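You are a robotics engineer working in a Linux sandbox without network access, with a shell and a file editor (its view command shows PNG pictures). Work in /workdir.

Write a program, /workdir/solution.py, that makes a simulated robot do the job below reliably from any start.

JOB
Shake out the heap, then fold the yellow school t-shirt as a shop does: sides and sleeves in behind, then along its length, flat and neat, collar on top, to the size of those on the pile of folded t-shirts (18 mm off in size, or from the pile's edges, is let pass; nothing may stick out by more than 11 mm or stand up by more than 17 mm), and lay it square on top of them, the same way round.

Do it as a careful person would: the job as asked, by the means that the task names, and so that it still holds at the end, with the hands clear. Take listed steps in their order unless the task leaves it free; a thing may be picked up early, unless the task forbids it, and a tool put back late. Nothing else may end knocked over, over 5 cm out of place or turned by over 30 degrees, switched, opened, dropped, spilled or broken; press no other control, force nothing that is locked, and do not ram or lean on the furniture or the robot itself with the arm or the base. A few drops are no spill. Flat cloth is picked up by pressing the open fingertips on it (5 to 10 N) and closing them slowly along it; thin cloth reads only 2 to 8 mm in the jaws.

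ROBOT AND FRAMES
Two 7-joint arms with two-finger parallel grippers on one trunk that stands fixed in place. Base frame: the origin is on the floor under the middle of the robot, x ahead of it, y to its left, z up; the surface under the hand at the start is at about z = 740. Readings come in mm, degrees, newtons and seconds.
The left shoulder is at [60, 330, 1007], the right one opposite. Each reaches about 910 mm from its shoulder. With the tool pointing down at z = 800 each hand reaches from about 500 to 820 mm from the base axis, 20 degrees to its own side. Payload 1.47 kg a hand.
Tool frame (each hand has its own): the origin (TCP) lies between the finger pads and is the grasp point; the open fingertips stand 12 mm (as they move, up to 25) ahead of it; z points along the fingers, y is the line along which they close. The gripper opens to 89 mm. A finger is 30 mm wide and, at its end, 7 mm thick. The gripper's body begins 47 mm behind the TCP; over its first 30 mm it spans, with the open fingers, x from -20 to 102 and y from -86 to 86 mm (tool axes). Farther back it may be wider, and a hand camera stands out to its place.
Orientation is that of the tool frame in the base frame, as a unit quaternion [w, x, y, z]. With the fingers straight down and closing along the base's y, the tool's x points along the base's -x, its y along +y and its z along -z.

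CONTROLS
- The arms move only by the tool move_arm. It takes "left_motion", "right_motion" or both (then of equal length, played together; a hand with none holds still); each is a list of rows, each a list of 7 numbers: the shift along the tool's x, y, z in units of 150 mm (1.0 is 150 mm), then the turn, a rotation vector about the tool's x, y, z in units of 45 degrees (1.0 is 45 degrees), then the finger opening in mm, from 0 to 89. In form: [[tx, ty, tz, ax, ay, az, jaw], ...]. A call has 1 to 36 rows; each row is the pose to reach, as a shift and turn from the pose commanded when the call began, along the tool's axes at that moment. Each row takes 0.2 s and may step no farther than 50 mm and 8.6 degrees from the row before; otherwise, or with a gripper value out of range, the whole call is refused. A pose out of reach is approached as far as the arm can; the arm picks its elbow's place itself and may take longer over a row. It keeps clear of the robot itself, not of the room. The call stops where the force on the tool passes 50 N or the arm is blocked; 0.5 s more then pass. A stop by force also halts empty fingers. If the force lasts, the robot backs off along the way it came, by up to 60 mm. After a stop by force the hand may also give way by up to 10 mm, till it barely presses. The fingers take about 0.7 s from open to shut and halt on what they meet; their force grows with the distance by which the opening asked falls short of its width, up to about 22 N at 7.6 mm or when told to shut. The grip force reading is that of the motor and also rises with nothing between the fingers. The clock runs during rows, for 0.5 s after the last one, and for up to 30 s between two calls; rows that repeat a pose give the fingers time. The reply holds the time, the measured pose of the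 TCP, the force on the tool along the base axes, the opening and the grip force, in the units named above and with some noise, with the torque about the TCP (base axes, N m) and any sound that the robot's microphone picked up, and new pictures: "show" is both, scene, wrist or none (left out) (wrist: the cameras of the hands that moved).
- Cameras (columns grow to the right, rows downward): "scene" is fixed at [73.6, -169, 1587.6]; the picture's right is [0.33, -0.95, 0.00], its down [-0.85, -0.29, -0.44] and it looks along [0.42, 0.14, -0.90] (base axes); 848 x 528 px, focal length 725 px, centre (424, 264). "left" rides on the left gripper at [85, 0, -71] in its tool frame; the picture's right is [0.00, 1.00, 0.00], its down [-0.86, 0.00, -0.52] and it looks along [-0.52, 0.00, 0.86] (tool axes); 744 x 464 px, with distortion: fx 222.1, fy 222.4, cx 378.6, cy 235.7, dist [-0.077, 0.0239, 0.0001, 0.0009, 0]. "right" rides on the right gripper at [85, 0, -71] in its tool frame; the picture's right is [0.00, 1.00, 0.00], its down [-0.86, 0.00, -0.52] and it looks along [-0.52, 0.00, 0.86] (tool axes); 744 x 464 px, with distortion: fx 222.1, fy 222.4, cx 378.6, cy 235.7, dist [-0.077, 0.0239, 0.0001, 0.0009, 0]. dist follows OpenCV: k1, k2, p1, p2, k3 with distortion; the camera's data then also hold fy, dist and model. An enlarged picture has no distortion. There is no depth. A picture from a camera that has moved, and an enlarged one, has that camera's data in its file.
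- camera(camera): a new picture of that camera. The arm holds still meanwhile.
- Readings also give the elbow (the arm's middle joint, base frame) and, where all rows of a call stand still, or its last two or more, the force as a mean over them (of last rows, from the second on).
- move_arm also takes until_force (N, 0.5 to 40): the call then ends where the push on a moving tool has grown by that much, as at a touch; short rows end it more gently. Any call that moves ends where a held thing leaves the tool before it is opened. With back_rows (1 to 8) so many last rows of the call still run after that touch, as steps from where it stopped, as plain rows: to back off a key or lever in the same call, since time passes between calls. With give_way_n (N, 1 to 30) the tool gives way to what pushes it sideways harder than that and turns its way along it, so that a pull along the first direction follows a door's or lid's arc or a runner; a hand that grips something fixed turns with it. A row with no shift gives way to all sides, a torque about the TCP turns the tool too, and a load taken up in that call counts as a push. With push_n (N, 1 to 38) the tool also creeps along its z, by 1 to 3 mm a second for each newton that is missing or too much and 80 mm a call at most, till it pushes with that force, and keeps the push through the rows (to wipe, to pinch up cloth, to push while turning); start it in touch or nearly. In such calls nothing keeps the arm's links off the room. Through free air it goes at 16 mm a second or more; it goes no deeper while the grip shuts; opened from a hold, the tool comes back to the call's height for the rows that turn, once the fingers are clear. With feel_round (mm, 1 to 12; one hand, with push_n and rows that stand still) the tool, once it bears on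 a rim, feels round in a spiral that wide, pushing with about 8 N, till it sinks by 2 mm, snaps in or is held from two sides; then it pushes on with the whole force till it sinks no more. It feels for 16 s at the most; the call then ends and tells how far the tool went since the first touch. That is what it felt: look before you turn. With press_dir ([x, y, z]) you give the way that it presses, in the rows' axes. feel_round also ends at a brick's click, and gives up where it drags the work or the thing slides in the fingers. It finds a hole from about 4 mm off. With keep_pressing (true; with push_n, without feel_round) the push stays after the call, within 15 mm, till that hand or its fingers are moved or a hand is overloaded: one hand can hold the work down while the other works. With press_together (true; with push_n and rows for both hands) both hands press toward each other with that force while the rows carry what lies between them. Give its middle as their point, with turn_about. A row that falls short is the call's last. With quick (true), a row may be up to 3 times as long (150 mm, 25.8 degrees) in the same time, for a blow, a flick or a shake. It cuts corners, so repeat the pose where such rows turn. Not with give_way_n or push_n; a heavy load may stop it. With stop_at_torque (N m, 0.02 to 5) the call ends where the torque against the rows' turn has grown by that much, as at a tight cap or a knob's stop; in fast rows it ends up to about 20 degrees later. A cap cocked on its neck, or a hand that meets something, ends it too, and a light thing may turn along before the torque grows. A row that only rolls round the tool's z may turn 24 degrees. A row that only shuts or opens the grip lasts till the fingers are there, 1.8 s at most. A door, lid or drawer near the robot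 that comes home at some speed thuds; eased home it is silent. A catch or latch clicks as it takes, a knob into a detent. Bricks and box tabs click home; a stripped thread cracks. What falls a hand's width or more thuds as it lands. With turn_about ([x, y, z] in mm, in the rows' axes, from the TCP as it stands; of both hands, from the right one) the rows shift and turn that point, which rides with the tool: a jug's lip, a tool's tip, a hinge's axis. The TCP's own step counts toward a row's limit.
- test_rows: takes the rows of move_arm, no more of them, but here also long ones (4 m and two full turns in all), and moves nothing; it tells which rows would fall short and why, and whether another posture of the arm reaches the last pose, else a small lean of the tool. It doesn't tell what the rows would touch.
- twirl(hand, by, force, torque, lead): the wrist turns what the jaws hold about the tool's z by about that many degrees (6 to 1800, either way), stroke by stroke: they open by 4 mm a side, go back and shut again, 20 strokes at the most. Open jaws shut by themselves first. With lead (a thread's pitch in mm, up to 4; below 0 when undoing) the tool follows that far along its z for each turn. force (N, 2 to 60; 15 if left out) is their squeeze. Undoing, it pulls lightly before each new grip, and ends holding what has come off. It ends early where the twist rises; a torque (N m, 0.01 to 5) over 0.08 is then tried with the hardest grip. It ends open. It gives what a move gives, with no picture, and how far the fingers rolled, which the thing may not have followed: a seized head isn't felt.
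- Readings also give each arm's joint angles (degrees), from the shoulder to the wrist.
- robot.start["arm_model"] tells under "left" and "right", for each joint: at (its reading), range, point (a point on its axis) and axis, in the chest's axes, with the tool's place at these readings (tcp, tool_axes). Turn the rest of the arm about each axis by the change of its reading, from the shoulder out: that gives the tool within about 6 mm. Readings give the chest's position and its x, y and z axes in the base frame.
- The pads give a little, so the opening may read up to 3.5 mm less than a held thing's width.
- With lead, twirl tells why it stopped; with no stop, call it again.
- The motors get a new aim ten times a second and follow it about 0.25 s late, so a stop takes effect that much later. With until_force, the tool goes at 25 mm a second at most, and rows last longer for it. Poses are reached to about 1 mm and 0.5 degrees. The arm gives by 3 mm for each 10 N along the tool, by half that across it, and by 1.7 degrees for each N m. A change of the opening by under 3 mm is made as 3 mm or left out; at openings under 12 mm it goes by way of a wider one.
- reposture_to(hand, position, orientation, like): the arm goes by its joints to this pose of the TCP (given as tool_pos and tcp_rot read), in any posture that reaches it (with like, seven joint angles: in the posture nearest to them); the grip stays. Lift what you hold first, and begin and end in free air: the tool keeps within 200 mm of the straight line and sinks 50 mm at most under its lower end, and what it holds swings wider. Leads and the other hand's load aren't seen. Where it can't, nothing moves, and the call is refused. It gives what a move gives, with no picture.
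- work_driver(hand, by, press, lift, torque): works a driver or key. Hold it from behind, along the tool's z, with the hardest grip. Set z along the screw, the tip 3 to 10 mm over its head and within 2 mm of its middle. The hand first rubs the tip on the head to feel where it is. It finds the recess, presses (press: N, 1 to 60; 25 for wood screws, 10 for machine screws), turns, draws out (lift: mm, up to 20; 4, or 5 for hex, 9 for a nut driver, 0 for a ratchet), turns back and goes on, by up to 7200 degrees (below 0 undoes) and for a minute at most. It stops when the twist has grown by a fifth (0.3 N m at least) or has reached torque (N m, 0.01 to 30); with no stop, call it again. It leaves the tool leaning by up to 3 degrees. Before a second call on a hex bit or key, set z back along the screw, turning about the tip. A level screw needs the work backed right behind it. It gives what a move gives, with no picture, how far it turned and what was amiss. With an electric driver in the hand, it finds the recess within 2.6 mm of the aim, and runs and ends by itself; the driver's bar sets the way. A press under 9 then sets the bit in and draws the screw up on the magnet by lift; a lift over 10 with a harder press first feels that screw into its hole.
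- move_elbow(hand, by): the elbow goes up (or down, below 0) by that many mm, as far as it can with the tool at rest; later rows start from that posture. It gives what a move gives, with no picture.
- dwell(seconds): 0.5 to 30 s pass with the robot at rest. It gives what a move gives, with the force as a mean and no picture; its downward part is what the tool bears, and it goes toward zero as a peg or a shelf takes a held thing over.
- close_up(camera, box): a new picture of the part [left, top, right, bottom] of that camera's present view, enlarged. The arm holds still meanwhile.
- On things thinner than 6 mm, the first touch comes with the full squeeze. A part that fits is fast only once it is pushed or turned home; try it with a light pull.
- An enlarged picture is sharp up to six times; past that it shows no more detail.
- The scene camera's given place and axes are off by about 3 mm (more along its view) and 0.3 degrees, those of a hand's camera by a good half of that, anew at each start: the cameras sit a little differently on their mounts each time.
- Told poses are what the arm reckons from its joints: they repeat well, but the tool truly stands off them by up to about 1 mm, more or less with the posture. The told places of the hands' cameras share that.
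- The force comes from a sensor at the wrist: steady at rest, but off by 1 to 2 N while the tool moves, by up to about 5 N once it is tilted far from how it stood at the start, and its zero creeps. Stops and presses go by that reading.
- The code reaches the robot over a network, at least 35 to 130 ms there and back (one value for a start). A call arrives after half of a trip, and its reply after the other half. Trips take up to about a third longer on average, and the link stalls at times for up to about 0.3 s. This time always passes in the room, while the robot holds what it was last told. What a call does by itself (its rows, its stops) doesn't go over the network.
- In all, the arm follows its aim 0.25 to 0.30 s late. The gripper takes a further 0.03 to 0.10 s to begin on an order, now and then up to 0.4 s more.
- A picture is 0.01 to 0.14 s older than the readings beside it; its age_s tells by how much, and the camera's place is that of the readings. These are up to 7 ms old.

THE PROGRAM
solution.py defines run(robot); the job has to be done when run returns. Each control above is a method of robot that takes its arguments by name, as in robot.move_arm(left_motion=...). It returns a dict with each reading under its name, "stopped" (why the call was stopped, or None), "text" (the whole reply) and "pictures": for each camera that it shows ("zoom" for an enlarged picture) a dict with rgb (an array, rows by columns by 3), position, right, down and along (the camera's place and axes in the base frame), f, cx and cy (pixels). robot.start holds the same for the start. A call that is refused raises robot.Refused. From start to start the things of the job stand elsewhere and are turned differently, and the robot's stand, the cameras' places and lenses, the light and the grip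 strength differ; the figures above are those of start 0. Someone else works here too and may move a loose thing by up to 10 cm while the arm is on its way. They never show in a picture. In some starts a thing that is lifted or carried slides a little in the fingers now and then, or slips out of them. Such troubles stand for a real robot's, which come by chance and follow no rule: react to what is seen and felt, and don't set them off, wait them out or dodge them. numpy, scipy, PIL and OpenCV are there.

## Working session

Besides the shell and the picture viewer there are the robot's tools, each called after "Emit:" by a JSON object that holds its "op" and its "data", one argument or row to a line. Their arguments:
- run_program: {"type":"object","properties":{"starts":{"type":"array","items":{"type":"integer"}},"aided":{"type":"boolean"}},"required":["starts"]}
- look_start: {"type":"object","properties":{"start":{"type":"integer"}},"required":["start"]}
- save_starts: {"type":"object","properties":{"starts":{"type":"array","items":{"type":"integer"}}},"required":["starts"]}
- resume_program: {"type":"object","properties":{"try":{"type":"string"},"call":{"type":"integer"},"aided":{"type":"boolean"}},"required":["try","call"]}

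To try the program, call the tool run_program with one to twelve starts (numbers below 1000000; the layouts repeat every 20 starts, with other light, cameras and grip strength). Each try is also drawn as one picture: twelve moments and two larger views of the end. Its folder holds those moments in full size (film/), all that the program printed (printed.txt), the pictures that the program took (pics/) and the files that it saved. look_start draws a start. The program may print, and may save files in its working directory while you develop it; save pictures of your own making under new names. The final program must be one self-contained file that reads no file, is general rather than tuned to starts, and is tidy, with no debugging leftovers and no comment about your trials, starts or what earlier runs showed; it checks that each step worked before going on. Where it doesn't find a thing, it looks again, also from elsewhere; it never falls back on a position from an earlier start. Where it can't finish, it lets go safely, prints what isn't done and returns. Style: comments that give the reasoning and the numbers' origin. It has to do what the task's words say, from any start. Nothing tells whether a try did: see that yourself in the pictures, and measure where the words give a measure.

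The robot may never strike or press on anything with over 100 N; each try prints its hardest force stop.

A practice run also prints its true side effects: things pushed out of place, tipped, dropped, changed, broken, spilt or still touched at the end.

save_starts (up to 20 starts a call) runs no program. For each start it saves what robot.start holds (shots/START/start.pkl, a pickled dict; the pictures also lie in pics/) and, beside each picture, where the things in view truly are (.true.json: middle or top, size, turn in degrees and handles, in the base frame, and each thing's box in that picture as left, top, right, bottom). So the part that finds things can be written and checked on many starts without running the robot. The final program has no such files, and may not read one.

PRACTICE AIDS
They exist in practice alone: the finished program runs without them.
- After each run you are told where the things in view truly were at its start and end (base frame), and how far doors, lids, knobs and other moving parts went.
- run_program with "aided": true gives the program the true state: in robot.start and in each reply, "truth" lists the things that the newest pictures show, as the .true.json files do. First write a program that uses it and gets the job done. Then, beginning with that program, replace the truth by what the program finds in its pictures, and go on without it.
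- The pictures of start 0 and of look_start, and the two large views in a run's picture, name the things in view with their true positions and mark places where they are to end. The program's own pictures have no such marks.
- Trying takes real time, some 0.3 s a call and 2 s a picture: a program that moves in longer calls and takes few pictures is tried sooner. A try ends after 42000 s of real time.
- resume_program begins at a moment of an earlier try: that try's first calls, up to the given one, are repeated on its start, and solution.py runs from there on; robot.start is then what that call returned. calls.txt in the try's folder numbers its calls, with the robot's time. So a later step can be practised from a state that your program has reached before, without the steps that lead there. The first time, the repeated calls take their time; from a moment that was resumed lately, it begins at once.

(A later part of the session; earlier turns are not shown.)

```bash
cd /workdir; cat dev/p2_sight.py
```

```text
# -------------------------------------------------------------------- seeing
# Pictures are laid onto a level map of the table with cells of 2 mm.

CELL = 2.
MAP_CORNER = np.array([960., 520.])
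MAP = MAP_CORNER - CELL * np.moveaxis(np.indices((430, 660)), 0, -1)
ON_TABLE = np.all((MAP > TABLE_LOW - 20) & (MAP < TABLE_HIGH + 20), axis=-1)


def project(picture, points):
    """Pixels of points in an enlarged picture, which has no distortion."""
    rays = np.asarray(points, float) - picture["position"]
    depth = np.maximum(rays @ picture["along"], 1e-3)
    return (picture["cx"] + picture["f"] * (rays @ picture["right"]) / depth,
            picture["cy"] + picture["f"] * (rays @ picture["down"]) / depth)


def sample(picture, image, z, places=MAP):
    """The image's values at places on the level z; 0 where they are not seen."""
    u, v = project(picture, np.dstack([places, np.full(places.shape[:2], z)]))
    return cv2.remap(image.astype("f4"), u.clip(-9, 9999).astype("f4"),
                     v.clip(-9, 9999).astype("f4"), cv2.INTER_LINEAR)


def seen(picture, z, places=MAP):
    return sample(picture, np.ones(picture["rgb"].shape[:2]), z, places) > .99


def yellowness(picture, z):
    """Over 0.3 on the shirt, in light or shade; under 0 on its blue badge."""
    r, g, b = np.moveaxis(picture["rgb"].astype("f4"), -1, 0)
    return sample(picture, (np.minimum(r, g) - b) / (np.maximum(r, g) + 12), z)


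def tint(picture, z):
    """Colour without brightness. A colour cast only adds a constant to it."""
    logs = np.log(cv2.GaussianBlur(picture["rgb"].astype("f4"), (0, 0), .8) + 8)
    return sample(picture, logs[..., [2, 0]] - logs[..., [1]], z)


def opened(mask, size):
    return cv2.morphologyEx(mask.astype("u1"), cv2.MORPH_OPEN, np.ones((size, size))) > 0


def area(mask):
    return mask.sum() * CELL ** 2


def filled(polygon):
    cells = np.round((MAP_CORNER - polygon)[:, ::-1] / CELL * 16).astype("i4")
    return cv2.fillPoly(np.zeros(MAP.shape[:2], "u1"), [cells], 1, shift=4) > 0


def resample(polygon, step):
    loop = np.vstack([polygon, polygon[:1]])
    run = np.r_[0, np.cumsum(norm(np.diff(loop, axis=0)))]
    return np.stack([np.interp(np.arange(0, run[-1], step), run, c) for c in loop.T], 1)


def normals(loop, reach):
    """Outward normals of a closed line."""
    chord = np.roll(loop, -reach, 0) - np.roll(loop, reach, 0)
    out = chord[:, ::-1] * [1, -1] / (norm(chord)[:, None] + 1e-9)
    return out * np.sign(np.sum(out * (loop - loop.mean(0))))


class Blob:
    """The biggest patch of a mask: its cells, its rim and the rim's normals."""

    def __init__(self, mask):
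        if area(opened(mask, 5)) < 5000:  # a fifth of what a heap covers
            raise Setback("nothing of that colour is in sight")
        loops, _ = cv2.findContours(mask.astype("u1"), cv2.RETR_EXTERNAL, cv2.CHAIN_APPROX_NONE)
        rim = resample(MAP_CORNER - CELL * max(loops, key=cv2.contourArea)[:, 0, ::-1], 3.)
        self.normals = normals(rim, 3)
        self.rim = rim + self.normals * CELL / 2
        self.mask = filled(self.rim)
        self.cells = MAP[self.mask]
        self.centre = self.cells.mean(0)
        # Rim points match by place and direction: a right angle counts as 35 mm.
        self.tree = cKDTree(np.hstack([self.rim, 25 * self.normals]))

    def match(self, points, directions):
        return self.tree.query(np.hstack([points, 25 * directions]))

    def rim_near(self, point, direction):
        return self.rim[self.match(point, direction)[1]]

    def tip(self, scores):
        """The cell with the best score, and the way from it into the cloth."""
        tip = self.cells[np.argmax(scores)]
        return tip, unit(self.cells[norm(self.cells - tip) < 45].mean(0) - tip)


class Shirt(Blob):
    """The yellow cloth. Raised parts are smeared away from each camera, so only
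    that counts on which all cameras that see the place agree."""

    def __init__(self, pictures, z=TABLE + 3):
        self.pictures = pictures
        views = [(yellowness(p, z), seen(p, z)) for p in pictures]
        self.colour = np.min([np.where(known, y, 9) for y, known in views], axis=0)
        super().__init__((self.colour > .3) & (self.colour < 9) & ON_TABLE)

    def face_up(self, fit):
        """The front shows a badge 165 mm below the collar, and a deep neckline."""
        badge = self.mask & (self.colour < 0) & (norm(fit.local(MAP) - [165, 0]) < 55)
        neck = max(neckline(p, fit, TABLE + 5) for p in self.pictures)
        log('FACE badge', area(badge), 'neck', round(neck, 3))  #D
        return area(badge) > 400 or neck > .02


def neckline(picture, collar, z):
    """Contrast of the front neckband's seam, a dark arc 54 to 86 mm below the
    collar's tips: about 0.03 to 0.045 where it shows and 0.01 on plain cloth."""
    places = collar.place(np.moveaxis(np.indices((90, 151)), 0, -1) + [20, -75])
    if not seen(picture, z, places).all():
        return 0.
    logs = np.log(sample(picture, picture["rgb"].sum(2), z, places) + 20)
    dark = (cv2.GaussianBlur(logs, (0, 0), 5) - cv2.GaussianBlur(logs, (0, 0), 1.5)).clip(-.05, .05)
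    across, best = np.arange(-44, 45), 0.
    for depth, sag, aside in itertools.product(range(54, 88, 2), (22, 28, 34), range(-14, 15, 2)):
        down = np.round(depth - 20 - sag * (across / 44) ** 2).astype(int)
        arc = dark[down, across + aside + 75]
        best = max(best, min(arc[:45].mean(), arc[44:].mean()))
    return float(best)


# Half the outline of the flat shirt, as measured in the hand cameras:
# (down from the collar's tips, out from the middle line).
HALF = np.array([(12, 0), (9, 35), (0, 59), (11, 70), (47, 150), (122, 269), (218, 211),
                 (208, 179), (466, 176), (468, 0)], float)
LENGTH, HALF_WIDTH = 467., 177.
OUTLINE = np.vstack([HALF, HALF[-2:0:-1] * [1, -1]])
EDGE = resample(OUTLINE, 6.)
EDGE_NORMALS = normals(EDGE, 1)
DOWN = EDGE[:, 0]
PARTS = {"top": DOWN < 85, "body": (DOWN < 36) | ((DOWN > 240) & (DOWN < 450))}


class Fit(Frame):
    """One part of the outline drawn onto the cloth's rim, by least squares from
    a first guess. The origin is at the collar, the axis points to the hem."""

    def __init__(self, shirt, guess, part):
        super().__init__(guess.origin, guess.angle)
        own = PARTS[part]
        for reach in (36, 31, 24, 18, 15, 13, 13):
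            points = self.place(EDGE[own])
            miss, index = shirt.match(points, self.turned(EDGE_NORMALS[own]))
            points, index = points[miss < reach], index[miss < reach]
            if len(points) < 10:
                break
            pivot, out = points.mean(0), shirt.normals[index]
            lever = np.sum((points - pivot) * out[:, ::-1] * [1, -1], axis=1)
            terms = np.c_[out, lever / 150]
            gaps = np.sum((shirt.rim[index] - points) * out, axis=1)
            x, y, turn = np.linalg.solve(terms.T @ terms + .5 * np.eye(3), terms.T @ gaps)
            step = Frame(pivot + [x, y], np.degrees(turn / 150))
            self.origin, self.angle = step.place(self.origin - pivot), self.angle + step.angle
        miss = shirt.match(self.place(EDGE), self.turned(EDGE_NORMALS))[0]
        close = np.exp(-(miss / 13) ** 2)
        self.outside = area(shirt.mask & ~filled(self.place(OUTLINE)))
        # The part counts most; the rest of the rim and stray cloth break ties.
        self.score = 1000 * close[own].mean() + 1.8 * close.sum() - self.outside / 50
        # The share of the part that is in sight, on the worse of its two sides.
        self.shown = min(np.mean(miss[own & (k * EDGE[:, 1] >= 0)] < 14) for k in (1, -1))


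def guesses(shirt, own, count):
    """Pairs of outline and rim points that face the same way vote for a place."""
    rim, out, found = shirt.rim[::3], shirt.normals[::3], []
    for angle in range(0, 360, 4):
        frame = Frame((0, 0), angle)
        i, j = np.nonzero(frame.turned(EDGE_NORMALS[own][::2]) @ out.T > .97)
        bins = (rim[j] - frame.turned(EDGE[own][::2])[i] + 1200) // 8
        votes = np.zeros((350, 350), "f4")
        np.add.at(votes, tuple(bins.astype(int).clip(0, 349).T), 1)
        votes = cv2.GaussianBlur(votes, (5, 5), .9)
        for _ in range(3):
            peak = np.unravel_index(np.argmax(votes), votes.shape)
            found.append((votes[peak], Frame(np.array(peak) * 8 - 1196, angle)))
            cv2.circle(votes, (int(peak[1]), int(peak[0])), 3, 0, -1)
    return [frame for _, frame in sorted(found, key=lambda f: -f[0])[:count]]


def fit_parts(shirt):
    whole = guesses(shirt, DOWN >= 0, 20)
    return {part: max((Fit(shirt, guess, part) for guess in whole + guesses(shirt, own, 20)),
                      key=lambda fit: fit.score)
            for part, own in PARTS.items()}


class Edge(Frame):
    """A stretch of the cloth's rim, about its middle. The axis points outward."""

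    def __init__(self, shirt, first, last):
        index = np.arange(first - 20, last + 21) % len(shirt.rim)
        self.line = shirt.rim[index[20:-20]]
        out = left_of(self.line[-1] - self.line[0])
        out *= np.sign(out @ shirt.normals[index[20:-20]].mean(0))
        super().__init__((self.line[0] + self.line[-1]) / 2, heading(out))
        self.width = norm(out)
        self.bow = abs(self.local(self.line)[:, 0]).max()
        # At a corner the rim turns inward: by how much, 60 mm beyond the ends?
        self.cornered = -self.local(shirt.rim[index[[0, -1]]])[:, 0].max()

    def stitching(self, picture):
        """Contrast of a dark line along the edge, 9 to 28 mm inside it: 0.04 to
        0.14 at the hem, and mostly under 0.02 at a seam or a fold."""
        places = self.line[8:-8, None] - np.arange(4, 34)[:, None] * self.axis
        if not seen(picture, TABLE + 4, places).all():
            return 0.
        logs = np.log(sample(picture, picture["rgb"].sum(2), TABLE + 4, places) + 20)
        cuts = np.array([np.median(part, axis=0) for part in np.array_split(logs, 4)])
        return np.median((np.minimum(cuts[:, :-10], cuts[:, 10:]) - cuts[:, 5:-5]).max(1))


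def find_hem(shirt):
    """A straight, stitched edge between two corners, or None. The hem is 350 mm
    wide, but less of it shows where a side lies folded in."""
    bends = cv2.approxPolyDP(shirt.rim.astype("f4"), 6, True)[:, 0]
    found = []
    for first, last in itertools.permutations({np.argmin(norm(shirt.rim - p)) for p in bends}, 2):
        steps = (last - first) % len(shirt.rim)
        if not 78 < steps < 150:  # of 3 mm
            continue
        edge = Edge(shirt, first, first + steps)
        if 235 < edge.width < 385 and edge.bow < 20 and edge.cornered > 22:
            stitching = max(edge.stitching(picture) for picture in shirt.pictures)
            # The shorter an edge is, the likelier it is to pass by chance.
            if stitching > np.interp(edge.width, [260, 320], [.065, .03]):
                found.append((stitching + edge.width / 1500 - edge.bow / 500, edge))
    return max(found, key=lambda f: f[0])[1] if found else None


class Box(Frame):
    """The rectangle of a blob's main edges, about its middle and turned nearly
    as guessed. bulge is how far the rim stands out beyond them at most."""

    def __init__(self, blob, guess):
        def spread(angle):
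            cells = Frame((0, 0), angle).local(blob.cells[::3])
            return np.prod(np.ptp(np.percentile(cells, [1.5, 98.5], axis=0), axis=0))

        super().__init__(blob.centre, min(guess + np.arange(-24, 25), key=spread))
        for _ in range(4):
            rim, out = self.local(blob.rim), self.local(blob.normals + self.origin)
            edges = [[rim[sign * out[:, k] > .8] for k in (0, 1)] for sign in (-1, 1)]
            if min(len(edge) for pair in edges for edge in pair) < 8:
                raise Setback("the cloth is no rectangle")
            low, high = (np.array([np.median(pair[k][:, k]) for k in (0, 1)]) for pair in edges)
            # The two sides are the straightest edges, so they give the angle.
            sides = [pair[1][abs(pair[1][:, 1] - at[1]) < 14] for pair, at in zip(edges, (low, high))]
            along, across = np.vstack([side - side.mean(0) for side in sides if len(side)]).T
            self.origin = self.place((low + high) / 2)
            self.angle += np.degrees(along @ across / max(along @ along, 1))
        self.size = high - low
        self.bulge = max((low - rim.min(0)).max(), (rim.max(0) - high).max())
        log('BOX', self.origin, wrap(self.angle), 'size', self.size, 'out lo', low - rim.min(0), 'out hi', rim.max(0) - high)  #D

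    def corner(self, signs):
        return self.place(self.size / 2 * signs)


class Pile(Box):
    """The folded shirts: what on the table is neither of its colour nor yellow.
    The axis points to the collar."""

    HEIGHT = 41.  # two shirts of 21 mm
    LEVEL = TABLE + 32  # the top shirt's rounded edge shows at half its height

    def __init__(self, picture):
        zone, tints = self.free_table(picture)
        odd = Blob(opened(zone & (norm(tints) > .25), 9))
        self.colour = np.median(tints[odd.mask], axis=0)
        blob = Blob(self.showing(picture))
        self.whole = seen(picture, self.LEVEL, (blob.rim + 10 * blob.normals)[None]).all()
        box = Box(blob, cv2.minAreaRect(blob.cells.astype("f4"))[2])
        if not 170 < box.size.min() <= box.size.max() < 290:
            raise Setback("that is not the pile")
        angle = box.angle + 90 * (box.size[1] > box.size[0])
        # The collar's tips stand 5 mm beyond the main edge of their end.
        ends = [Frame(box.origin + (box.size.max() / 2 + 5) * way(a), a + 180)
                for a in (angle, angle + 180)]
        collar = max(ends, key=lambda end: neckline(picture, end, self.LEVEL + 7))
        log('PILE neck', [round(neckline(picture, end, self.LEVEL + 7), 3) for end in ends])  #D
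        super().__init__(blob, wrap(collar.angle + 180))

    def free_table(self, picture):
        """Where the table's right part is seen and not the shirt, and the tints
        there less the table's own."""
        zone = seen(picture, self.LEVEL) & (MAP[..., 1] < WORK_Y - 200)
        zone &= np.all((MAP > TABLE_LOW + 30) & (MAP < TABLE_HIGH - 40), axis=-1)
        yellow = opened(yellowness(picture, self.LEVEL) > .3, 3)
        if area(opened(yellow, 5)) >= 5000:
            zone &= ~Blob(yellow).mask
        if not zone.any():
            raise Setback("the table is not in sight")
        tints = tint(picture, self.LEVEL)
        return zone, tints - np.median(tints[zone], axis=0)

    def showing(self, picture):
        zone, tints = self.free_table(picture)
        return opened(zone & (tints @ self.colour > .5 * self.colour @ self.colour), 2)

    def covers(self, xy, margin=0.):
        return np.all(abs(self.local(xy)) < self.size / 2 + margin, axis=-1)

    def follow(self, picture):
        """The pile may be shifted at any time. Move its rectangle as little as
        will cover what still shows of it beside the shirt."""
        grid = CELL * (np.moveaxis(np.indices((241, 241)), 0, -1) - 120)
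        showing, best = self.showing(picture).astype("f4"), None
        for turn in range(-24, 25):
            frame = Frame(self.origin, self.angle + turn)
            row, column = np.moveaxis((MAP_CORNER - frame.place(grid)) / CELL, -1, 0).astype("f4")
            covered = cv2.boxFilter(cv2.remap(showing, column, row, cv2.INTER_LINEAR), -1,
                                    tuple(int(s / CELL) // 2 * 2 + 3 for s in self.size[::-1]),
                                    normalize=False, borderType=cv2.BORDER_CONSTANT)
            # A move has to cover a new strip 60 mm long to be believed.
            gain = covered * CELL ** 2 - 60 * (norm(grid) + 2 * abs(turn))
            peak = np.unravel_index(np.argmax(gain), gain.shape)
            if best is None or gain[peak] > best[0]:
                best = gain[peak], frame.place(grid[peak]), frame.angle
        log('FOLLOW', self.local(best[1]), best[2] - self.angle, 'showing', area(showing))  #D
        self.origin, self.angle = best[1:]
```

```bash
cd /workdir; sed -n 1,420p dev/p3_moves.py
```

```text
# --------------------------------------------------------------------- moves

def stand_back(arms, before, poses):
    """Finish the given legs, which let go of the cloth, and go on to the poses."""
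    try:
        arms.go(*before, leg(poses, QUICK))
    except Setback:
        let_go(arms)
        arms.go(leg(poses, QUICK))
    if not arms.exact:
        arms.reposture()


def survey(arms, before=()):
    """Look at the shirt with both hands."""
    stand_back(arms, before, {hand: view_pose(hand) for hand in HANDS})
    for box in ([170, 0, 590, 265], [0, 0, 744, 464]):  # the work area; all in sight
        try:
            return Shirt([arms.zoom(hand, box) for hand in HANDS])
        except Setback:
            continue
    raise Setback("the shirt is not in sight")


def look_down(arms, xy, z, radius, before=()):
    """Look from above with the right hand."""
    stand_back(arms, before, {"right": pose("right", np.add(xy, [0, 10]), 1100, OUTWARD["right"], 89),
                              "left": view_pose("left", y=450)})
    return arms.zoom_on("right", xy, z, radius)


class Grip:
    """A pinch. One pad stays at spot, on the cloth; the other starts on the table
    beyond the edge and sweeps the cloth up against it, so that the rest lies
    still. Astride a loose tip, both pads close on spot."""

    def __init__(self, hand, spot, inward, jaw, height=-2., astride=False):
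        # Aiming 2 mm under the table presses with 7 N, as flat cloth needs.
        self.hand, self.spot, self.inward = hand, np.array(spot, float), unit(inward)
        self.jaw, self.height, self.astride = jaw, height, astride
        self.yaw = None

    def yaws(self):
        """The yaws that close the fingers along inward and that the wrist can take."""
        yaws = heading(self.inward) + 90 + 180 * np.arange(-4, 4)
        return [yaw for yaw in yaws if abs(winding(self.hand, self.spot, yaw)) < 165]

    def pose(self, jaw, up=0.):
        # Wide fingers grow longer as they close, faster than the arm follows.
        up += min(1.2, 24.6 - tip_length(jaw)) if jaw > 40 else 0
        middle = self.spot if self.astride else self.spot - self.inward * jaw / 2
        return tips_at(self.hand, middle, self.height + up, self.yaw, jaw)


def pinch_legs(grips, parked):
    def all_at(share, up=0.):
        return {g.hand: g.pose(share * g.jaw, up) for g in grips}

    return [leg(all_at(1, 75) | parked, QUICK), leg(all_at(1, 10)), leg(all_at(1), rows=2), leg(),
            leg(all_at(2 / 3)), leg(all_at(1 / 3)), leg(all_at(0)), leg(),
            leg(all_at(0, 2)), leg(all_at(0, 14))]


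def pinch(arms, grips, before=(), parked=None, then=list):
    """Take the cloth and lift it a little. Where the grips have no yaw yet, they
    get those that keep the arms apart, also in the legs that then() gives."""
    parked = parked or {}

    def cost(yaws):
        for grip, yaw in zip(grips, yaws):
            grip.yaw = yaw
        gap = arms.gap([*before, *pinch_legs(grips, parked), *then()])
        return sum(abs(g.yaw - .9 * OUTWARD[g.hand]) for g in grips) - 10 * min(gap, 40)

    if grips[0].yaw is None:
        cost(min(itertools.product(*[grip.yaws() for grip in grips]), key=cost))
    log('PINCH', TAG[0], [(g.hand, g.spot.round().tolist(), round(g.yaw)) for g in grips])  #D
    for _ in range(2):
        arms.go(*before, *pinch_legs(grips, parked))
        before, grips = (), [grip for grip in grips if not arms.holds(grip.hand)]
        if not grips:
            return
        log('EMPTY', [g.hand for g in grips])  #D
        for grip in grips:  # bite deeper
            grip.spot += 14 * (-left_of(grip.inward) if grip.astride else grip.inward)
            grip.jaw, grip.height = min(grip.jaw + 8, 60), grip.height - 1
    raise Setback("the fingers closed on nothing")


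def release_legs(arms, onward, height, stroke):
    """Open on the spot, so that nothing is dragged, and then wider with the
    trailing finger in place. The edge that stood between the pads stays
    standing, so that finger then strokes it down, onward."""
    def moved(jaw, distance, up):
        poses = {}
        for hand, direction in onward.items():
            q = arms.aim[hand]
            tips = q[:3] + orientation(q[3], q[4:6])[:, 2] * tip_length(q[6])
            poses[hand] = tips_at(hand, tips[:2] + direction * distance, height + up, q[3], jaw)
        return poses

    return [leg({hand: arms.aim[hand] + [0, 0, 0, 0, 0, 0, 20] for hand in onward}),
            leg(moved(34, 17, 0)), leg(moved(34, 17 + stroke, 1), rows=2),
            leg(moved(34, 22 + stroke, 70), QUICK)]


def let_go(arms):
    """After a setback: put down on the table what is still held aloft, and rise."""
    holding = [hand for hand in HANDS if arms.holds(hand)]
    if any(arms.aim[hand][2] > TABLE + 140 for hand in holding):
        places = {hand: (480, WORK_Y + 170 * SIDE[hand] * (len(holding) - 1)) for hand in holding}
        aside = {hand: view_pose(hand, y=WORK_Y + 400 * SIDE[hand])
                 for hand in HANDS if hand not in holding}
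        try:
            arms.go(leg(aside | {hand: arms.at(hand) for hand in holding}, 90),
                    leg({h: arms.at(h, xy, max(arms.aim[h][2], 1000), OUTWARD[h])
                         for h, xy in places.items()}, 90),
                    leg({h: arms.at(h, xy, TABLE + 90, OUTWARD[h]) for h, xy in places.items()}))
        except Setback as why:
            print("While putting the shirt down:", why)
    arms.go(leg({hand: arms.at(hand, jaw=50) for hand in HANDS}, rows=2),
            leg({hand: arms.at(hand, z=max(arms.aim[hand][2], 950), jaw=50) for hand in HANDS}))


def shake(poses, times):
    low = {hand: q - [0, 0, 120, 0, 0, 0, 0] for hand, q in poses.items()}
    return [leg(low, QUICK), leg(poses, QUICK), leg()] * times


def abreast(arms, x, z, half_span, yaws=OUTWARD, jaw=0):
    return {h: arms.at(h, (x, WORK_Y + SIDE[h] * half_span), z, yaws[h], jaw) for h in HANDS}


# ---------------------------------------------------------- opening the shirt

def tip_grip(hand, tip, inward):
    return Grip(hand, tip + 18 * inward, left_of(inward), 56, height=-1.5, astride=True)


def shake_out(arms, tip, inward):
    """Hung from one corner, the shirt has the opposite corner lowest. Dragged
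    down onto the table it shows that corner as a tail. Held by both, it unfolds."""
    tag('tip')  #D
    pinch(arms, [tip_grip("left", tip, inward)], parked={"right": view_pose("right", y=-480)})
    high = {"left": arms.at("left", (440, -80), TABLE + 640, 250)}  # its diagonal is 600
    held = np.array([420., 490.])
    arms.go(leg({"left": arms.at("left", z=1000)}, 100), leg(high, 120), *shake(high, 2), leg(),
            leg({"left": arms.at("left", (440, -170), TABLE + 510, 250)}, 90),
            leg({"left": arms.at("left", held, TABLE + 90, 270),
                 "right": view_pose("right", 430, -150)}, 80))
    arms.check_hold(["left"])
    tag('tail')  #D
    shirt = Shirt([arms.zoom("right", [150, 0, 610, 285])])
    # Beyond y = 320 the cloth rises to the left hand.
    grip = tip_grip("right", *shirt.tip(norm(shirt.cells - held) * (shirt.cells[:, 1] < 320)))
    pinch(arms, [grip])
    half = min(norm(grip.spot - held) / 2, 290)
    arms.go(leg(abreast(arms, 480, 1150, half), 100))
    arms.check_hold(HANDS)
    # 3 N makes it taut, and is far from what pulls it out of the fingers.
    arms.go(leg(abreast(arms, 480, 1150, min(half + 130, 330)), 6), until_force=3)
    arms.check_hold(HANDS)
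    half = norm(arms.aim["left"][:2] - arms.aim["right"][:2]) / 2 - 5
    log('stretched to', 2 * half)  #D
    arms.go(*shake(abreast(arms, 480, 1150, half - 7), 2), leg(abreast(arms, 740, 1100, half), 90),
            leg(abreast(arms, 340, TABLE + 45, half), 70),
            leg(abreast(arms, 340, TABLE + 45, half, jaw=60)))
    return [leg({hand: arms.at(hand, z=880) for hand in HANDS}, QUICK)]


def hang_and_lay(arms, grips, length, away, stroke):
    """Lift the shirt by two places of one end, shake it and lay it out along x,
    its other end first. length is what hangs below the fingers."""
    half = norm(grips[0].spot - grips[1].spot) / 2 + 4
    middle = (grips[0].spot + grips[1].spot) / 2
    # The shirt is to lie from x = 275, which keeps the hands off the trunk, to 740.
    begin, onward = (215, 1) if away else (800, -1)
    low, drop = TABLE + tip_length(0) + 7, length + 20

    def legs():
        # The pinches are turned so that the line between them lies along y.
        turn = wrap(90 - heading(grips[0].spot - grips[1].spot))
        yaws = {grip.hand: grip.yaw + turn for grip in grips}

        def at(x, z):
            return abreast(arms, x, z, half, yaws)

        hanging = at(470, TABLE + length + 70)
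        lifted = {g.hand: pose(g.hand, g.spot + .3 * ([470, WORK_Y] - middle), 930, g.yaw, 0)
                  for g in grips}
        # The hands come down in a slight bow. Straight down the slope would crumple
        # the tail; a fuller bow would make it slide on and leave a pleat.
        down = [leg(at(begin + onward * (length + 30) * (done + VAR['bow'] * done * (1 - done)),
                       low + drop * (1 - done)), QUICK) for done in np.linspace(.1, 1, 10)]
        return [leg(lifted, 80), leg(hanging, 100), *shake(hanging, 2), leg(at(begin, low + drop), 90),
                leg(), *down, leg(at(begin + onward * (length + 60), low), 15)]  # 30 mm pull it taut

    pinch(arms, grips, then=legs)
    arms.go(*legs())
    arms.check_hold(HANDS)
    return release_legs(arms, {hand: np.array([onward, 0.]) for hand in HANDS}, 7, stroke)


def left_first(spots):
    return zip(HANDS, sorted(spots, key=lambda spot: -spot[1]))


def in_reach(grips):
    """Whether both hands can take their grips, side by side and off the trunk."""
    return (abs(unit(grips[0].spot - grips[1].spot)[1]) > .35
            and all(norm(g.spot - SHOULDER[g.hand][:2]) < 760 and g.spot[0] > 250 for g in grips))


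def shoulder_grips(shirt, fit):
    spots = [shirt.rim_near(fit.place((72, 190 * k)), fit.turned((-.85, .53 * k))) + 31 * fit.axis
             for k in (1, -1)]
    return [Grip(hand, spot, fit.axis, 50) for hand, spot in left_first(spots)]


def hem_grips(shirt, hem):
    """Near the side seams, where a pinch takes front and back alike."""
    spots = [shirt.rim_near(hem.place((0, k * (hem.width / 2 - 23))), hem.axis) - 38 * hem.axis
             for k in (1, -1)]
    return [Grip(hand, spot, -hem.axis, 34) for hand, spot in left_first(spots)]


def outward_of(fit, hand):
    """The direction from the shirt's middle line to that hand's side."""
    return left_of(fit.axis) * np.sign(fit.axis[0]) * SIDE[hand]


def edge_at(shirt, fit, hand, down):
    """How far the cloth reaches out on that hand's side, so far below the collar."""
    cells = shirt.cells[abs(fit.local(shirt.cells)[:, 0] - down) < 12]
    if not len(cells):
        raise Setback("the shirt is not where it was")
    return ((cells - fit.origin) @ outward_of(fit, hand)).max()


def lies_ready(shirt, fits, hem, slack):
    """Flat, full length, face down and within the hands' reach."""
    fit = fits["body"]
    cells = fit.local(shirt.cells)
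    length = np.percentile(cells[abs(cells[:, 1]) < 120, 0], 99.8)
    log('FLAT length', length, 'span', cells[:, 1].min(), cells[:, 1].max(), 'outside', fit.outside, 'mid', fit.place((LENGTH / 2, 0)))  #D
    return (1 - fit.shown < .15 * slack and 1 - fits["top"].shown < .25 * slack
            and abs(length - LENGTH) < 15 * slack and fit.outside < 5000 * slack
            and abs(fit.axis[0]) > .97 and norm(fit.place((LENGTH / 2, 0)) - [505, WORK_Y]) < 50
            and not shirt.face_up(fit))


def open_up(arms, pile):
    """Take the best hold that the cloth offers, till it lies ready to be folded.
    Hung from its hem the shirt falls smooth. Hung from its shoulders it shows the
    whole hem. Laid on past where the held end lay it keeps the same face up; laid
    the other way it is turned over."""
    legs, history = [], []
    while arms.clock < OPENING_TIME:
        tag('look')  #D
        shirt = survey(arms, legs)
        fits, hem = fit_parts(shirt), find_hem(shirt)
        log('FIT', {k: (round(float(f.shown), 2), round(wrap(f.angle))) for k, f in fits.items()}, hem and (round(hem.width), round(hem.bow), round(hem.angle)), history)  #D
        # A shirt that has been laid out often is as flat as it will get.
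        if history[-1:] == ["hem"] and lies_ready(shirt, fits, hem, max(1, history.count("hem") / 2)):
            return shirt, fits["body"]
        top = fits["top"] if fits["top"].shown > .75 else None
        by_top = top and history[-2:] != ["top"] * 2 and in_reach(shoulder_grips(shirt, top))
        by_hem = hem and history[-2:] != ["hem"] * 2 and in_reach(hem_grips(shirt, hem))
        try:
            if by_hem and (hem.width > 320 or not by_top):
                history.append("hem")
                tag('hem')  #D
                keep_face = bool(top) and not shirt.face_up(top)
                legs = hang_and_lay(arms, hem_grips(shirt, hem), LENGTH - 37,
                                    (hem.axis[0] > 0) == keep_face, 33)
            elif by_top:
                history.append("top")
                tag('shoulders')  #D
                legs = hang_and_lay(arms, shoulder_grips(shirt, top), LENGTH - 100, top.axis[0] < 0, 26)
            else:
                history.append("shake")
                legs = shake_out(arms, *loose_tip(shirt, pile, history.count("shake")))
        except Setback as why:
            print("Opening the shirt:", why)
            log('SETBACK', why)  #D
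            let_go(arms)
            legs = []
    raise Setback("the shirt would not lie flat")


def loose_tip(shirt, pile, attempt):
    """What sticks out of a heap is mostly a sleeve. A tangle that has been held
    by two corners loosens from a third, so later attempts go round its far side."""
    offsets = shirt.cells - shirt.centre
    scores = norm(offsets) if attempt == 1 else offsets @ way((-45, 45, 0)[(attempt - 2) % 3])
    free = ~pile.covers(shirt.cells, 45) & (shirt.cells[:, 0] > 265)
    return shirt.tip(np.where(free, scores, -1e6))


# ------------------------------------------------------------------- folding

def fold_over(arms, grips, creases, height, stroke, rows, before=()):
    """Carry each grip in an arc to its mirror image about a place on the crease.
    The arc is a little flatter than a half circle, which would drag the rest."""
    def arcs():
        legs = []
        for angle in np.linspace(0, np.pi, rows + 1)[1:]:
            done, poses = (1 - np.cos(angle)) / 2, {}
            for grip, crease in zip(grips, creases):
                span = 2 * (crease - grip.spot) @ grip.inward
                up = 12 + (height - 12) * done + .42 * span * np.sin(angle)
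                poses[grip.hand] = tips_at(grip.hand, grip.spot + done * span * grip.inward,
                                           up, grip.yaw, 0)
            legs.append(leg(poses, QUICK))
        return legs

    hands = [grip.hand for grip in grips]
    parked = {hand: view_pose(hand, y=WORK_Y + 370 * SIDE[hand]) for hand in HANDS if hand not in hands}
    pinch(arms, grips, before, parked, arcs)
    arms.go(*arcs())
    for h in hands: arms.zoom(h, (250, 130, 510, 330))  #D
    arms.check_hold(hands)
    return release_legs(arms, {grip.hand: grip.inward for grip in grips}, height, stroke)


def fold_sides(arms, shirt, fit, width):
    """The sides go first, near the hem: they set the crease that the sleeves
    follow. Between two grips far apart the crease would bulge."""
    crease = width / 2
    for down, bite, height, rows in ((VAR['hemdn'], 28, 11, 5), (VAR['sleeve'], 31, 15, 7)):
        part = 'hem' if down > 300 else 'sleeve'  #D
        for attempt in range(4):
            hands = [hand for hand in HANDS if edge_at(shirt, fit, hand, down) > crease + 28]
            if not hands:
                break
            if attempt == 3:
                raise Setback("a side would not stay folded")
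            legs = []
            for hand in hands:
                out = outward_of(fit, hand)
                tag(part + 'fold')  #D
                spot = fit.place((down, 0)) + (edge_at(shirt, fit, hand, down) - bite) * out
                try:
                    legs = fold_over(arms, [Grip(hand, spot, -out, bite + 16)],
                                     [fit.origin + crease * out], height, bite, rows, legs)
                except Setback as why:
                    print("Folding a side:", why)
                    log('SETBACK', why)  #D
                    let_go(arms)
                    legs = []
            tag(part + 's')  #D
            shirt = survey(arms, legs)
    strip = Box(shirt, fit.angle)
    log('WIDTHS', [(round(edge_at(shirt, fit, 'left', d)), round(edge_at(shirt, fit, 'right', d))) for d in range(50, 451, 50)])  #D
    if abs(strip.size[1] - width) > 30 or abs(strip.size[0] - LENGTH) > 50:
        raise Setback("the sides are not folded to size")
    return shirt, strip


def fold_length(arms, shirt, strip):
    """Bring the collar end over, which turns the front up and the flaps inside."""
    cells = strip.local(shirt.cells)
    hem = strip.size[0] / 2
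    collar = np.percentile(cells[abs(cells[:, 1]) < 75, 0], .15)
    # The hem ends 16 mm beyond the collar's tips: it makes a straight edge, and
    # the bundle, which loses some length in the bend, gets as long as the pile.
    crease = strip.place(((collar + hem - 16) / 2, 0))
    shoulders = cells[abs(cells[:, 0] - collar - 60) < 15, 1]
    spots = [strip.place((collar + 50, side)) for side in (shoulders.min() + 22, shoulders.max() - 22)]
    grips = [Grip(hand, spot, strip.axis, 50, height=-1) for hand, spot in left_first(spots)]
    tag('length')  #D
    legs = fold_over(arms, grips, [crease] * 2, 20, 28, 8)
    tag('folded')  #D
    return look_at_bundle(arms, Frame(strip.place((hem / 2, 0)), strip.angle), 0, legs)


def look_at_bundle(arms, guess, floor, before=()):
    """The bundle's rounded edges show at half its thickness of some 22 mm."""
    level = TABLE + floor + 11
    shirt = Shirt([look_down(arms, guess.origin, level, 260, before)], level)
    return shirt, Box(shirt, guess.angle)


# -------------------------------------------------------------------- towing

# Pulled by a corner, a square slides as if on a wheel this far behind the grip:
# 115 mm to its middle and (radius of gyration)^2 / 115 = 72 mm beyond.
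WHEELBASE = 185.
BITE = 42.
NEAR_RIGHT = np.array([-1., -1.])  # the corner of the fold that leads to the pile


def tow_path(start, goal, pile):
    """Places and turns of a grip that tows from one frame (grip's place, direction
    from the bundle's middle to it) to another. The wheel runs on a cubic curve;
    the one is chosen that steers least and keeps the bundle's flanks from
    striking the pile before its raised corner is over it."""
    t, best = np.linspace(0, 1, 50)[:, None], None
    first, last = start.place((-WHEELBASE, 0)), goal.place((-WHEELBASE, 0))
    pulls = (60, 120, 200, 320, 460, 620, 800)
    for straight, out, into in itertools.product((10, 60, 120, 180, 240), pulls, pulls):
        knee, a, b = last - straight * goal.axis, out * start.axis, into * goal.axis
        curve = (first + (3 * t ** 2 - 2 * t ** 3) * (knee - first)
                 + (t ** 3 - 2 * t ** 2 + t) * a + (t ** 3 - t ** 2) * b)
        slope = 6 * (t - t ** 2) * (knee - first) + (3 * t ** 2 - 4 * t + 1) * a + (3 * t ** 2 - 2 * t) * b
        wheel = np.vstack([curve, np.linspace(knee, last, 11)[1:]])
        angles = np.degrees(np.unwrap(np.arctan2(slope[:, 1], slope[:, 0])))
        angles = np.r_[angles, np.full(10, angles[-1])]
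        places = wheel + WHEELBASE * way(angles).T
        run = np.r_[0, np.cumsum(norm(np.diff(places, axis=0)))]
        steer = np.degrees(np.arctan2(WHEELBASE * abs(np.radians(np.diff(angles))),
                                      norm(np.diff(wheel, axis=0)))).max()
        strike = overhang = 0.
        for flank in (135, -135):
            arrivals = []
            for back in (45, 90, 140, 200):
                edge = places + BITE * way(angles).T + back * way(angles + flank).T
                over = pile.covers(edge, 8)
```

```bash
cd /workdir; sed -n 420,520p dev/p3_moves.py; cat dev/p4_job.py; cat dev/build.py; cat dev/v.py; cat dev/mock3.py
```

```text
                over = pile.covers(edge, 8)
                arrivals.append(run[np.argmax(over)] if over.any() else run[-1] + back)
                overhang = max(overhang, TABLE_LOW[0] + 15 - edge[:, 0].min(),
                               edge[:, 0].max() + 10 - TABLE_HIGH[0])
            strike += np.maximum(0, 15 - np.diff(arrivals[:3])).sum()
        stretch = max(0, norm(places - SHOULDER["right"][:2]).max() - 715)
        cost = run[-1] / 10 + max(0, steer - 35) ** 2 / 10 + stretch / 2 + 2 * strike + overhang
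        if best is None or cost < best[0]:
            best = cost, run, places, angles
            info = straight, out, into, 'steer', round(steer), 'stretch', round(stretch), 'strike', round(strike), 'over', round(overhang), 'run', round(run[-1])  #D
    _, run, places, angles = best
    log('TOW', *info)  #D
    steps = np.linspace(0, run[-1], int(run[-1] / 26) + 2)[1:]
    return (np.stack([np.interp(steps, run, c) for c in places.T], 1),
            np.interp(steps, run, angles) - angles[0])


def plan_tow(bundle, spot, pile):
    own = bundle.local(spot)
    log('own', own)  #D
    return tow_path(Frame(spot, bundle.angle + heading(own)),
                    Frame(pile.place(own + AIM), pile.angle + heading(own)), pile)


# The pile's rim, seen from above, lies 4 mm off its middle toward the fold and
# the right; and the bundle ends 6 mm short as the fingers stroke its corner out.
AIM = np.array([-4., 0.])


def corner_grip(shirt, bundle, signs, floor):
    out = unit(bundle.turned(signs))
    corner = shirt.rim[np.argmax(shirt.rim @ out - .3 * abs((shirt.rim - bundle.corner(signs)) @ left_of(out)))]
    # On the pile the outer finger has to pass over the top shirt's corner.
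    return Grip("right", corner - (BITE - 5) * out, -out, 52, height=floor + (1.5 if floor else -1))


def tow(arms, shirt, bundle, pile):
    grip = corner_grip(shirt, bundle, NEAR_RIGHT, 0)
    places, turns = plan_tow(bundle, grip.spot, pile)
    grip.yaw = min(grip.yaws(), key=lambda yaw: max(abs(winding("right", xy, yaw + turn))
                                                    for xy, turn in zip(places, turns)))
    tag('tow')  #D
    pinch(arms, [grip])
    # Low over the table, up to twice the pile's height before its edge, and down
    # again over the last 230 mm.
    away = norm(np.maximum(abs(pile.local(places)) - pile.size / 2 - 6, 0))
    to_go = 26. * np.arange(len(places))[::-1]
    heights = np.where(np.cumsum(away == 0) > 0,
                       np.interp(to_go, [0, 60, 230], [pile.HEIGHT + 12, pile.HEIGHT + 21, 80]),
                       np.interp(away, [50, 130], [80, 16]))
    arms.go(*[leg({"right": tips_at("right", xy, up, grip.yaw + turn, 0)}, QUICK)
              for xy, up, turn in zip(places, heights, turns)])
    peek(arms, 'right', 'arrived', (150, 60, 610, 400))  #D
    arms.check_hold(["right"])
    return release_legs(arms, {"right": unit(pile.turned(NEAR_RIGHT))}, pile.HEIGHT + 14, BITE - 4)


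CORNERS = [np.array(signs, float) for signs in itertools.product((-1, 1), repeat=2)]


def misplacement(bundle, pile):
    """By how much each of the bundle's corners lies off its place on the pile."""
    goal = Frame(pile.place(CENTRE), pile.angle)
    return np.array([goal.place(bundle.size / 2 * signs) - bundle.corner(signs) for signs in CORNERS])


CENTRE = np.array([3., 2.])


def nudge(arms, shirt, bundle, pile):
    """Pull the bundle into place by the corner that leaves the least error. Pulled
    aside, it turns about the wheel; it cannot be pushed."""
    errors, plans = misplacement(bundle, pile), []
    corners = np.array([bundle.corner(signs) for signs in CORNERS])
    # At the collar end's corners a pinch would take only the lower half.
    for signs in np.array([(-1, -1), (-1, 1), (-1, 0), (1, 0), (0, -1), (0, 1)], float):
        grip = corner_grip(shirt, bundle, signs, pile.HEIGHT)
        levers = corners - (grip.spot + WHEELBASE * grip.inward)
        effects = np.c_[np.tile(-grip.inward, 4), (levers[:, ::-1] * [-1, 1]).ravel() / WHEELBASE]
        pull = np.linalg.lstsq(effects, errors.ravel(), rcond=None)[0]
        pull[0] = max(pull[0], 0)
        plans.append((norm(errors.ravel() - effects @ pull), grip, pull))
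    _, grip, pull = min(plans, key=lambda plan: plan[0])
    log('NUDGE', bundle.local(grip.spot), 'pull', pull, 'residual', _)  #D
    tag('nudge')  #D
    pinch(arms, [grip])
    goal = Frame(grip.spot, heading(-grip.inward)).place(pull + [4, 0])  # 4 mm take up the slack
    arms.go(leg({"right": tips_at("right", goal, pile.HEIGHT + 12, grip.yaw, 0)}, 12, rows=2))
    return release_legs(arms, {"right": -grip.inward}, pile.HEIGHT + 14, BITE - 4)


# ------------------------------------------------------------------- the job

OPENING_TIME = 175.  # s
#D<
K = int(os.environ.get('K', START % 12))
VAR = dict(bow=(.48, .72)[K % 2], sleeve=(155, 185)[K // 2 % 2], hemdn=(400, 425, 375)[K // 4])
#D>


def find_pile(arms, near=None, before=()):
    """Look over the table's right part, and once more from right above the pile."""
    places = [(450, -470), (680, -470), (450, -250), (450, -620)]
    for place in ([] if near is None else [near]) + places:
        try:
            for _ in range(3):
                legs, before = before, ()
                tag('pile')  #D
                pile = Pile(look_down(arms, place, Pile.LEVEL, 300, legs))
                if pile.whole and norm(pile.origin - place) < 130:
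                    return pile
                place = pile.origin
        except Setback:
            continue
    raise Setback("the pile was not found")


def stack(arms, shirt, bundle, pile):
    legs = tow(arms, shirt, bundle, pile)
    for attempt in range(3):
        tag('placed')  #D
        shirt, bundle = look_at_bundle(arms, pile, pile.HEIGHT, legs)
        pile.follow(shirt.pictures[0])
        error = abs(pile.local(pile.origin + misplacement(bundle, pile))).max()
        log('RESULT off', pile.local(bundle.origin) - CENTRE, 'turn', wrap(bundle.angle - pile.angle), 'size', bundle.size, 'bulge', bundle.bulge, 'error', error)  #D
        print('off', (pile.local(bundle.origin) - CENTRE).round(), 'turn', round(wrap(bundle.angle - pile.angle)), 'size', bundle.size.round(), 'bulge', round(bundle.bulge))  #D
#D<
        tag('stereo'); arms.go(leg({'right': pose('right', pile.origin + [130, 35], 1100, -270, 89)}, QUICK)); arms.zoom_on('right', pile.origin, 790, 260)
#D>
        if error < 5 or attempt == 2:
            break
        legs = nudge(arms, shirt, bundle, pile)


def job(arms):
    arms.reposture()
    pile = find_pile(arms)
    shirt, fit = open_up(arms, pile)
    # The pile's main edges lie 4 mm inside its full outline on either side.
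    shirt, strip = fold_sides(arms, shirt, fit, pile.size[1] + 6)
    shirt, bundle = fold_length(arms, shirt, strip)
    pile = find_pile(arms, pile.origin)
    stack(arms, shirt, bundle, pile)


def run(robot):
    arms = Arms(robot)
    log('VAR', VAR)  #D
    try:
        job(arms)
    except Setback as why:
        print("Not done:", why)
        let_go(arms)
#D<
    except Exception as e:
        print('failed', repr(e)[:200]); log(traceback.format_exc())
#D>
import sys,re
src=''.join(open(f'/workdir/dev/{n}.py').read() for n in ('p1_arms','p2_sight','p3_moves','p4_job'))
def strip(src):
    src=re.sub(r'(?ms)^ *#D<\n.*?^ *#D>\n','',src)
    return ''.join(l for l in src.splitlines(True) if not l.rstrip().endswith('#D'))
if __name__=='__main__':
    out=strip(src) if 'final' in sys.argv else src
    compile(out,'solution.py','exec'); open('/workdir/solution.py','w').write(out); print(len(out.splitlines()),'lines')
"""v.py RUN starts tagregex cols [scale]: tagged pictures, rectified (pairs merged)"""
import sys; sys.path.insert(0,'/workdir/dev')
from sheet import *
def shots(n,s,rx):
    fs=[f for f in sorted(glob.glob(f'runs/{n:03d}_start{s}/z_*.png')) if re.fullmatch(rx,os.path.basename(f).split('_')[2])]; out=[]
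    for f in fs:
        k=int(os.path.basename(f).split('_')[1])
        if out and len(out[-1])==1 and out[-1][0].endswith('left.png') and f.endswith('right.png') and int(os.path.basename(out[-1][0]).split('_')[1])==k-1 and out[-1][0].split('_')[-2]==f.split('_')[-2]: out[-1].append(f)
        else: out.append([f])
    return out
def draw(fs,sc,box=(200,800,-270,410),z=744):
    ims=[ortho(load(f),z,*box,s=sc) for f in fs]
    if len(ims)==2:
        m=[i[i.min(2)>0].mean(0) for i in ims]; ims[1]=np.clip(ims[1]*(m[0]/m[1]),0,255).astype('u1'); c=int((box[3]-70)/sc); im=np.hstack([ims[0][:,:c],ims[1][:,c:]])
    else: im=ims[0]
    im=np.ascontiguousarray(im); t=os.path.basename(fs[0]).split('_'); cv2.putText(im,fs[0].split('start')[1].split('/')[0]+' '+t[1]+' '+t[2],(2,12),0,.42,(255,255,255)); return im
if __name__=='__main__':
    n=int(sys.argv[1]); starts=[r.split('start')[1] for r in runs(n)] if sys.argv[2]=='all' else sys.argv[2].split(','); cols=int(sys.argv[4]); sc=float(sys.argv[5]) if len(sys.argv)>5 else 3.; ims=[]
    for s in starts:
        row=[draw(fs,sc) for fs in shots(n,s,sys.argv[3])]
        if cols>0: row=row[:cols]; row+=[np.zeros((5,5,3),'u1')]*(cols-len(row))
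        ims+=row
    tile(ims,abs(cols))
"""Dry run with canned shirt outlines drawn into the cameras."""
import sys,os; sys.path.insert(0,'/workdir/dev')
from mock import *
import cv2, build
g={}; exec(build.src,g); Frame=g['Frame']; O=g['OUTLINE']
case=int(os.environ.get('CASE',0)); ST=int(os.environ.get('ST',0)); Y=g['WORK_Y']
def placed(P,a,c): return Frame(c,a).place(np.asarray(P,float)-[233,0])
rect=lambda a,b,w=106:np.array([(a,-w),(a,w),(b,w),(b,-w)],float)
disc=np.array([(165+37*np.cos(a),37*np.sin(a)) for a in np.linspace(0,6.2,20)])
import json,glob
T=sum((json.load(open(x))['things'] for x in glob.glob(f'/workdir/shots/{ST%20}/**/*.true.json',recursive=True)),[]); B=[t for t in T if 'blue' in t['name']][0]
PILE=Frame(B['centre'][:2],B['yaw']+90); A0=(2,183)[case]; C=np.array((505,Y))
class M(Mock):
    looks=0; n=0; tow=None
    def scene(s):
        t=g['TAG'][0]; badge=None; z=743; s.stitch=None
        if t=='look':
            k=s.looks//2; s.looks+=1
            if k==0: poly=placed(rect(130,330,100),40,(420,-70))
            elif k==1:
                poly=placed([(122,269),(47,150),(11,70),(0,59),(12,0),(0,-59),(11,-70),(47,-150),(122,-269),(218,-211),(208,-179),(466,-176)],138,(390,Y))
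                if case==0: badge=placed(disc,138,(390,Y))
            elif k==2: poly=placed([(122,269),(218,211),(208,179),(466,176),(466,-176),(208,-179),(218,-211),(122,-269)],A0-7,((465,545)[case],Y)); s.stitch=placed([(451,176),(451,-176)],A0-7,((465,545)[case],Y))
            else: poly=placed(O.clip(-210,999)*[1,-1]*[1,1] if 0 else np.c_[O[:,0],O[:,1].clip(-210,210)],A0,C)
        elif t=='tail': poly=np.array([(420,490),(480,200),(450,-100),(360,200)],float)
        elif t=='hems': poly=placed([(12,0),(0,59),(47,150),(85,210),(215,210),(215,176),(370,108),(467,106),(467,-106),(370,-108),(215,-176),(215,-210),(85,-210),(47,-150),(0,-59)],A0,C)
        elif t=='sleeves': poly=placed(rect(5,467),A0,C)
        elif t in('unstroked','folded','stereo','pile') and s.looks and not s.tow: poly=placed(rect(232,467),A0,C); z=751
        elif t=='arrived': s.tow=1; poly=placed(rect(116,351),0,PILE.origin); z=751
        elif s.tow: poly=placed(rect(116,351),PILE.angle+3,PILE.origin+[12,5]); z=792
        else: poly=placed(rect(130,330,100),40,(420,-70))
        return poly,badge,z
    def pic(s,cam,box):
        w,x,y,z=s.st[cam+'_tcp_rot']; R=Rot.from_quat([x,y,z,w]).as_matrix()
        p=dict(position=np.array(s.st[cam+'_tool_pos'])+R@[85,0,-71],right=R@[0,1,0],down=R@[-.856,0,-.517],along=R@[-.517,0,.856])
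        k=744/(box[2]-box[0]); p.update(f=222*k,cx=(378-box[0])*k,cy=(236-box[1])*k); H=int((box[3]-box[1])*k)
        im=np.zeros((H,744,3),'u1'); im[:]=(110,140,160)
        def pts(P,z): u,v=g['project'](p,np.c_[P,np.full(len(P),z)]); return np.c_[u,v].clip(-9999,9999).round().astype('i4')
        cv2.fillPoly(im,[pts(PILE.place(rect(-118,110,102)-[0,3]),772)],(50,90,180))
        a=np.arange(-44,45.); cv2.polylines(im,[pts(PILE.place(np.c_[115-70+28*(a/44)**2,a]),779)],False,(40,75,150),2)
        poly,badge,z=s.scene(); cv2.fillPoly(im,[pts(poly,z)],(230,200,40))
        if s.stitch is not None: cv2.polylines(im,[pts(s.stitch,z)],False,(170,140,30),2)
        if badge is not None: cv2.fillPoly(im,[pts(badge,z)],(50,70,180))
        p['rgb']=im; return p
    def close_up(s,camera,box): return dict(s.st,pictures={'zoom':s.pic(camera,box)},truth=None)
    def reposture_to(s,hand,position,orientation,like):
        s.st[hand+'_tool_pos']=position; s.st[hand+'_tcp_rot']=orientation; s.st['clock']+=1.5; return dict(s.st)
    def move_arm(s,**k):
        s.st['stopped']=None; return super().move_arm(**k)
m=M(ST%20); old=g['log']
def log(*a):
    if a[0]=='planned': m.mid=a[1:]
    if not os.environ.get('Q') or a[0] in os.environ['Q'].split(',') or 'Trace' in str(a[0]): old(*a)
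g['log']=log; g['run'](m); print('clock',round(m.st['clock']))
```

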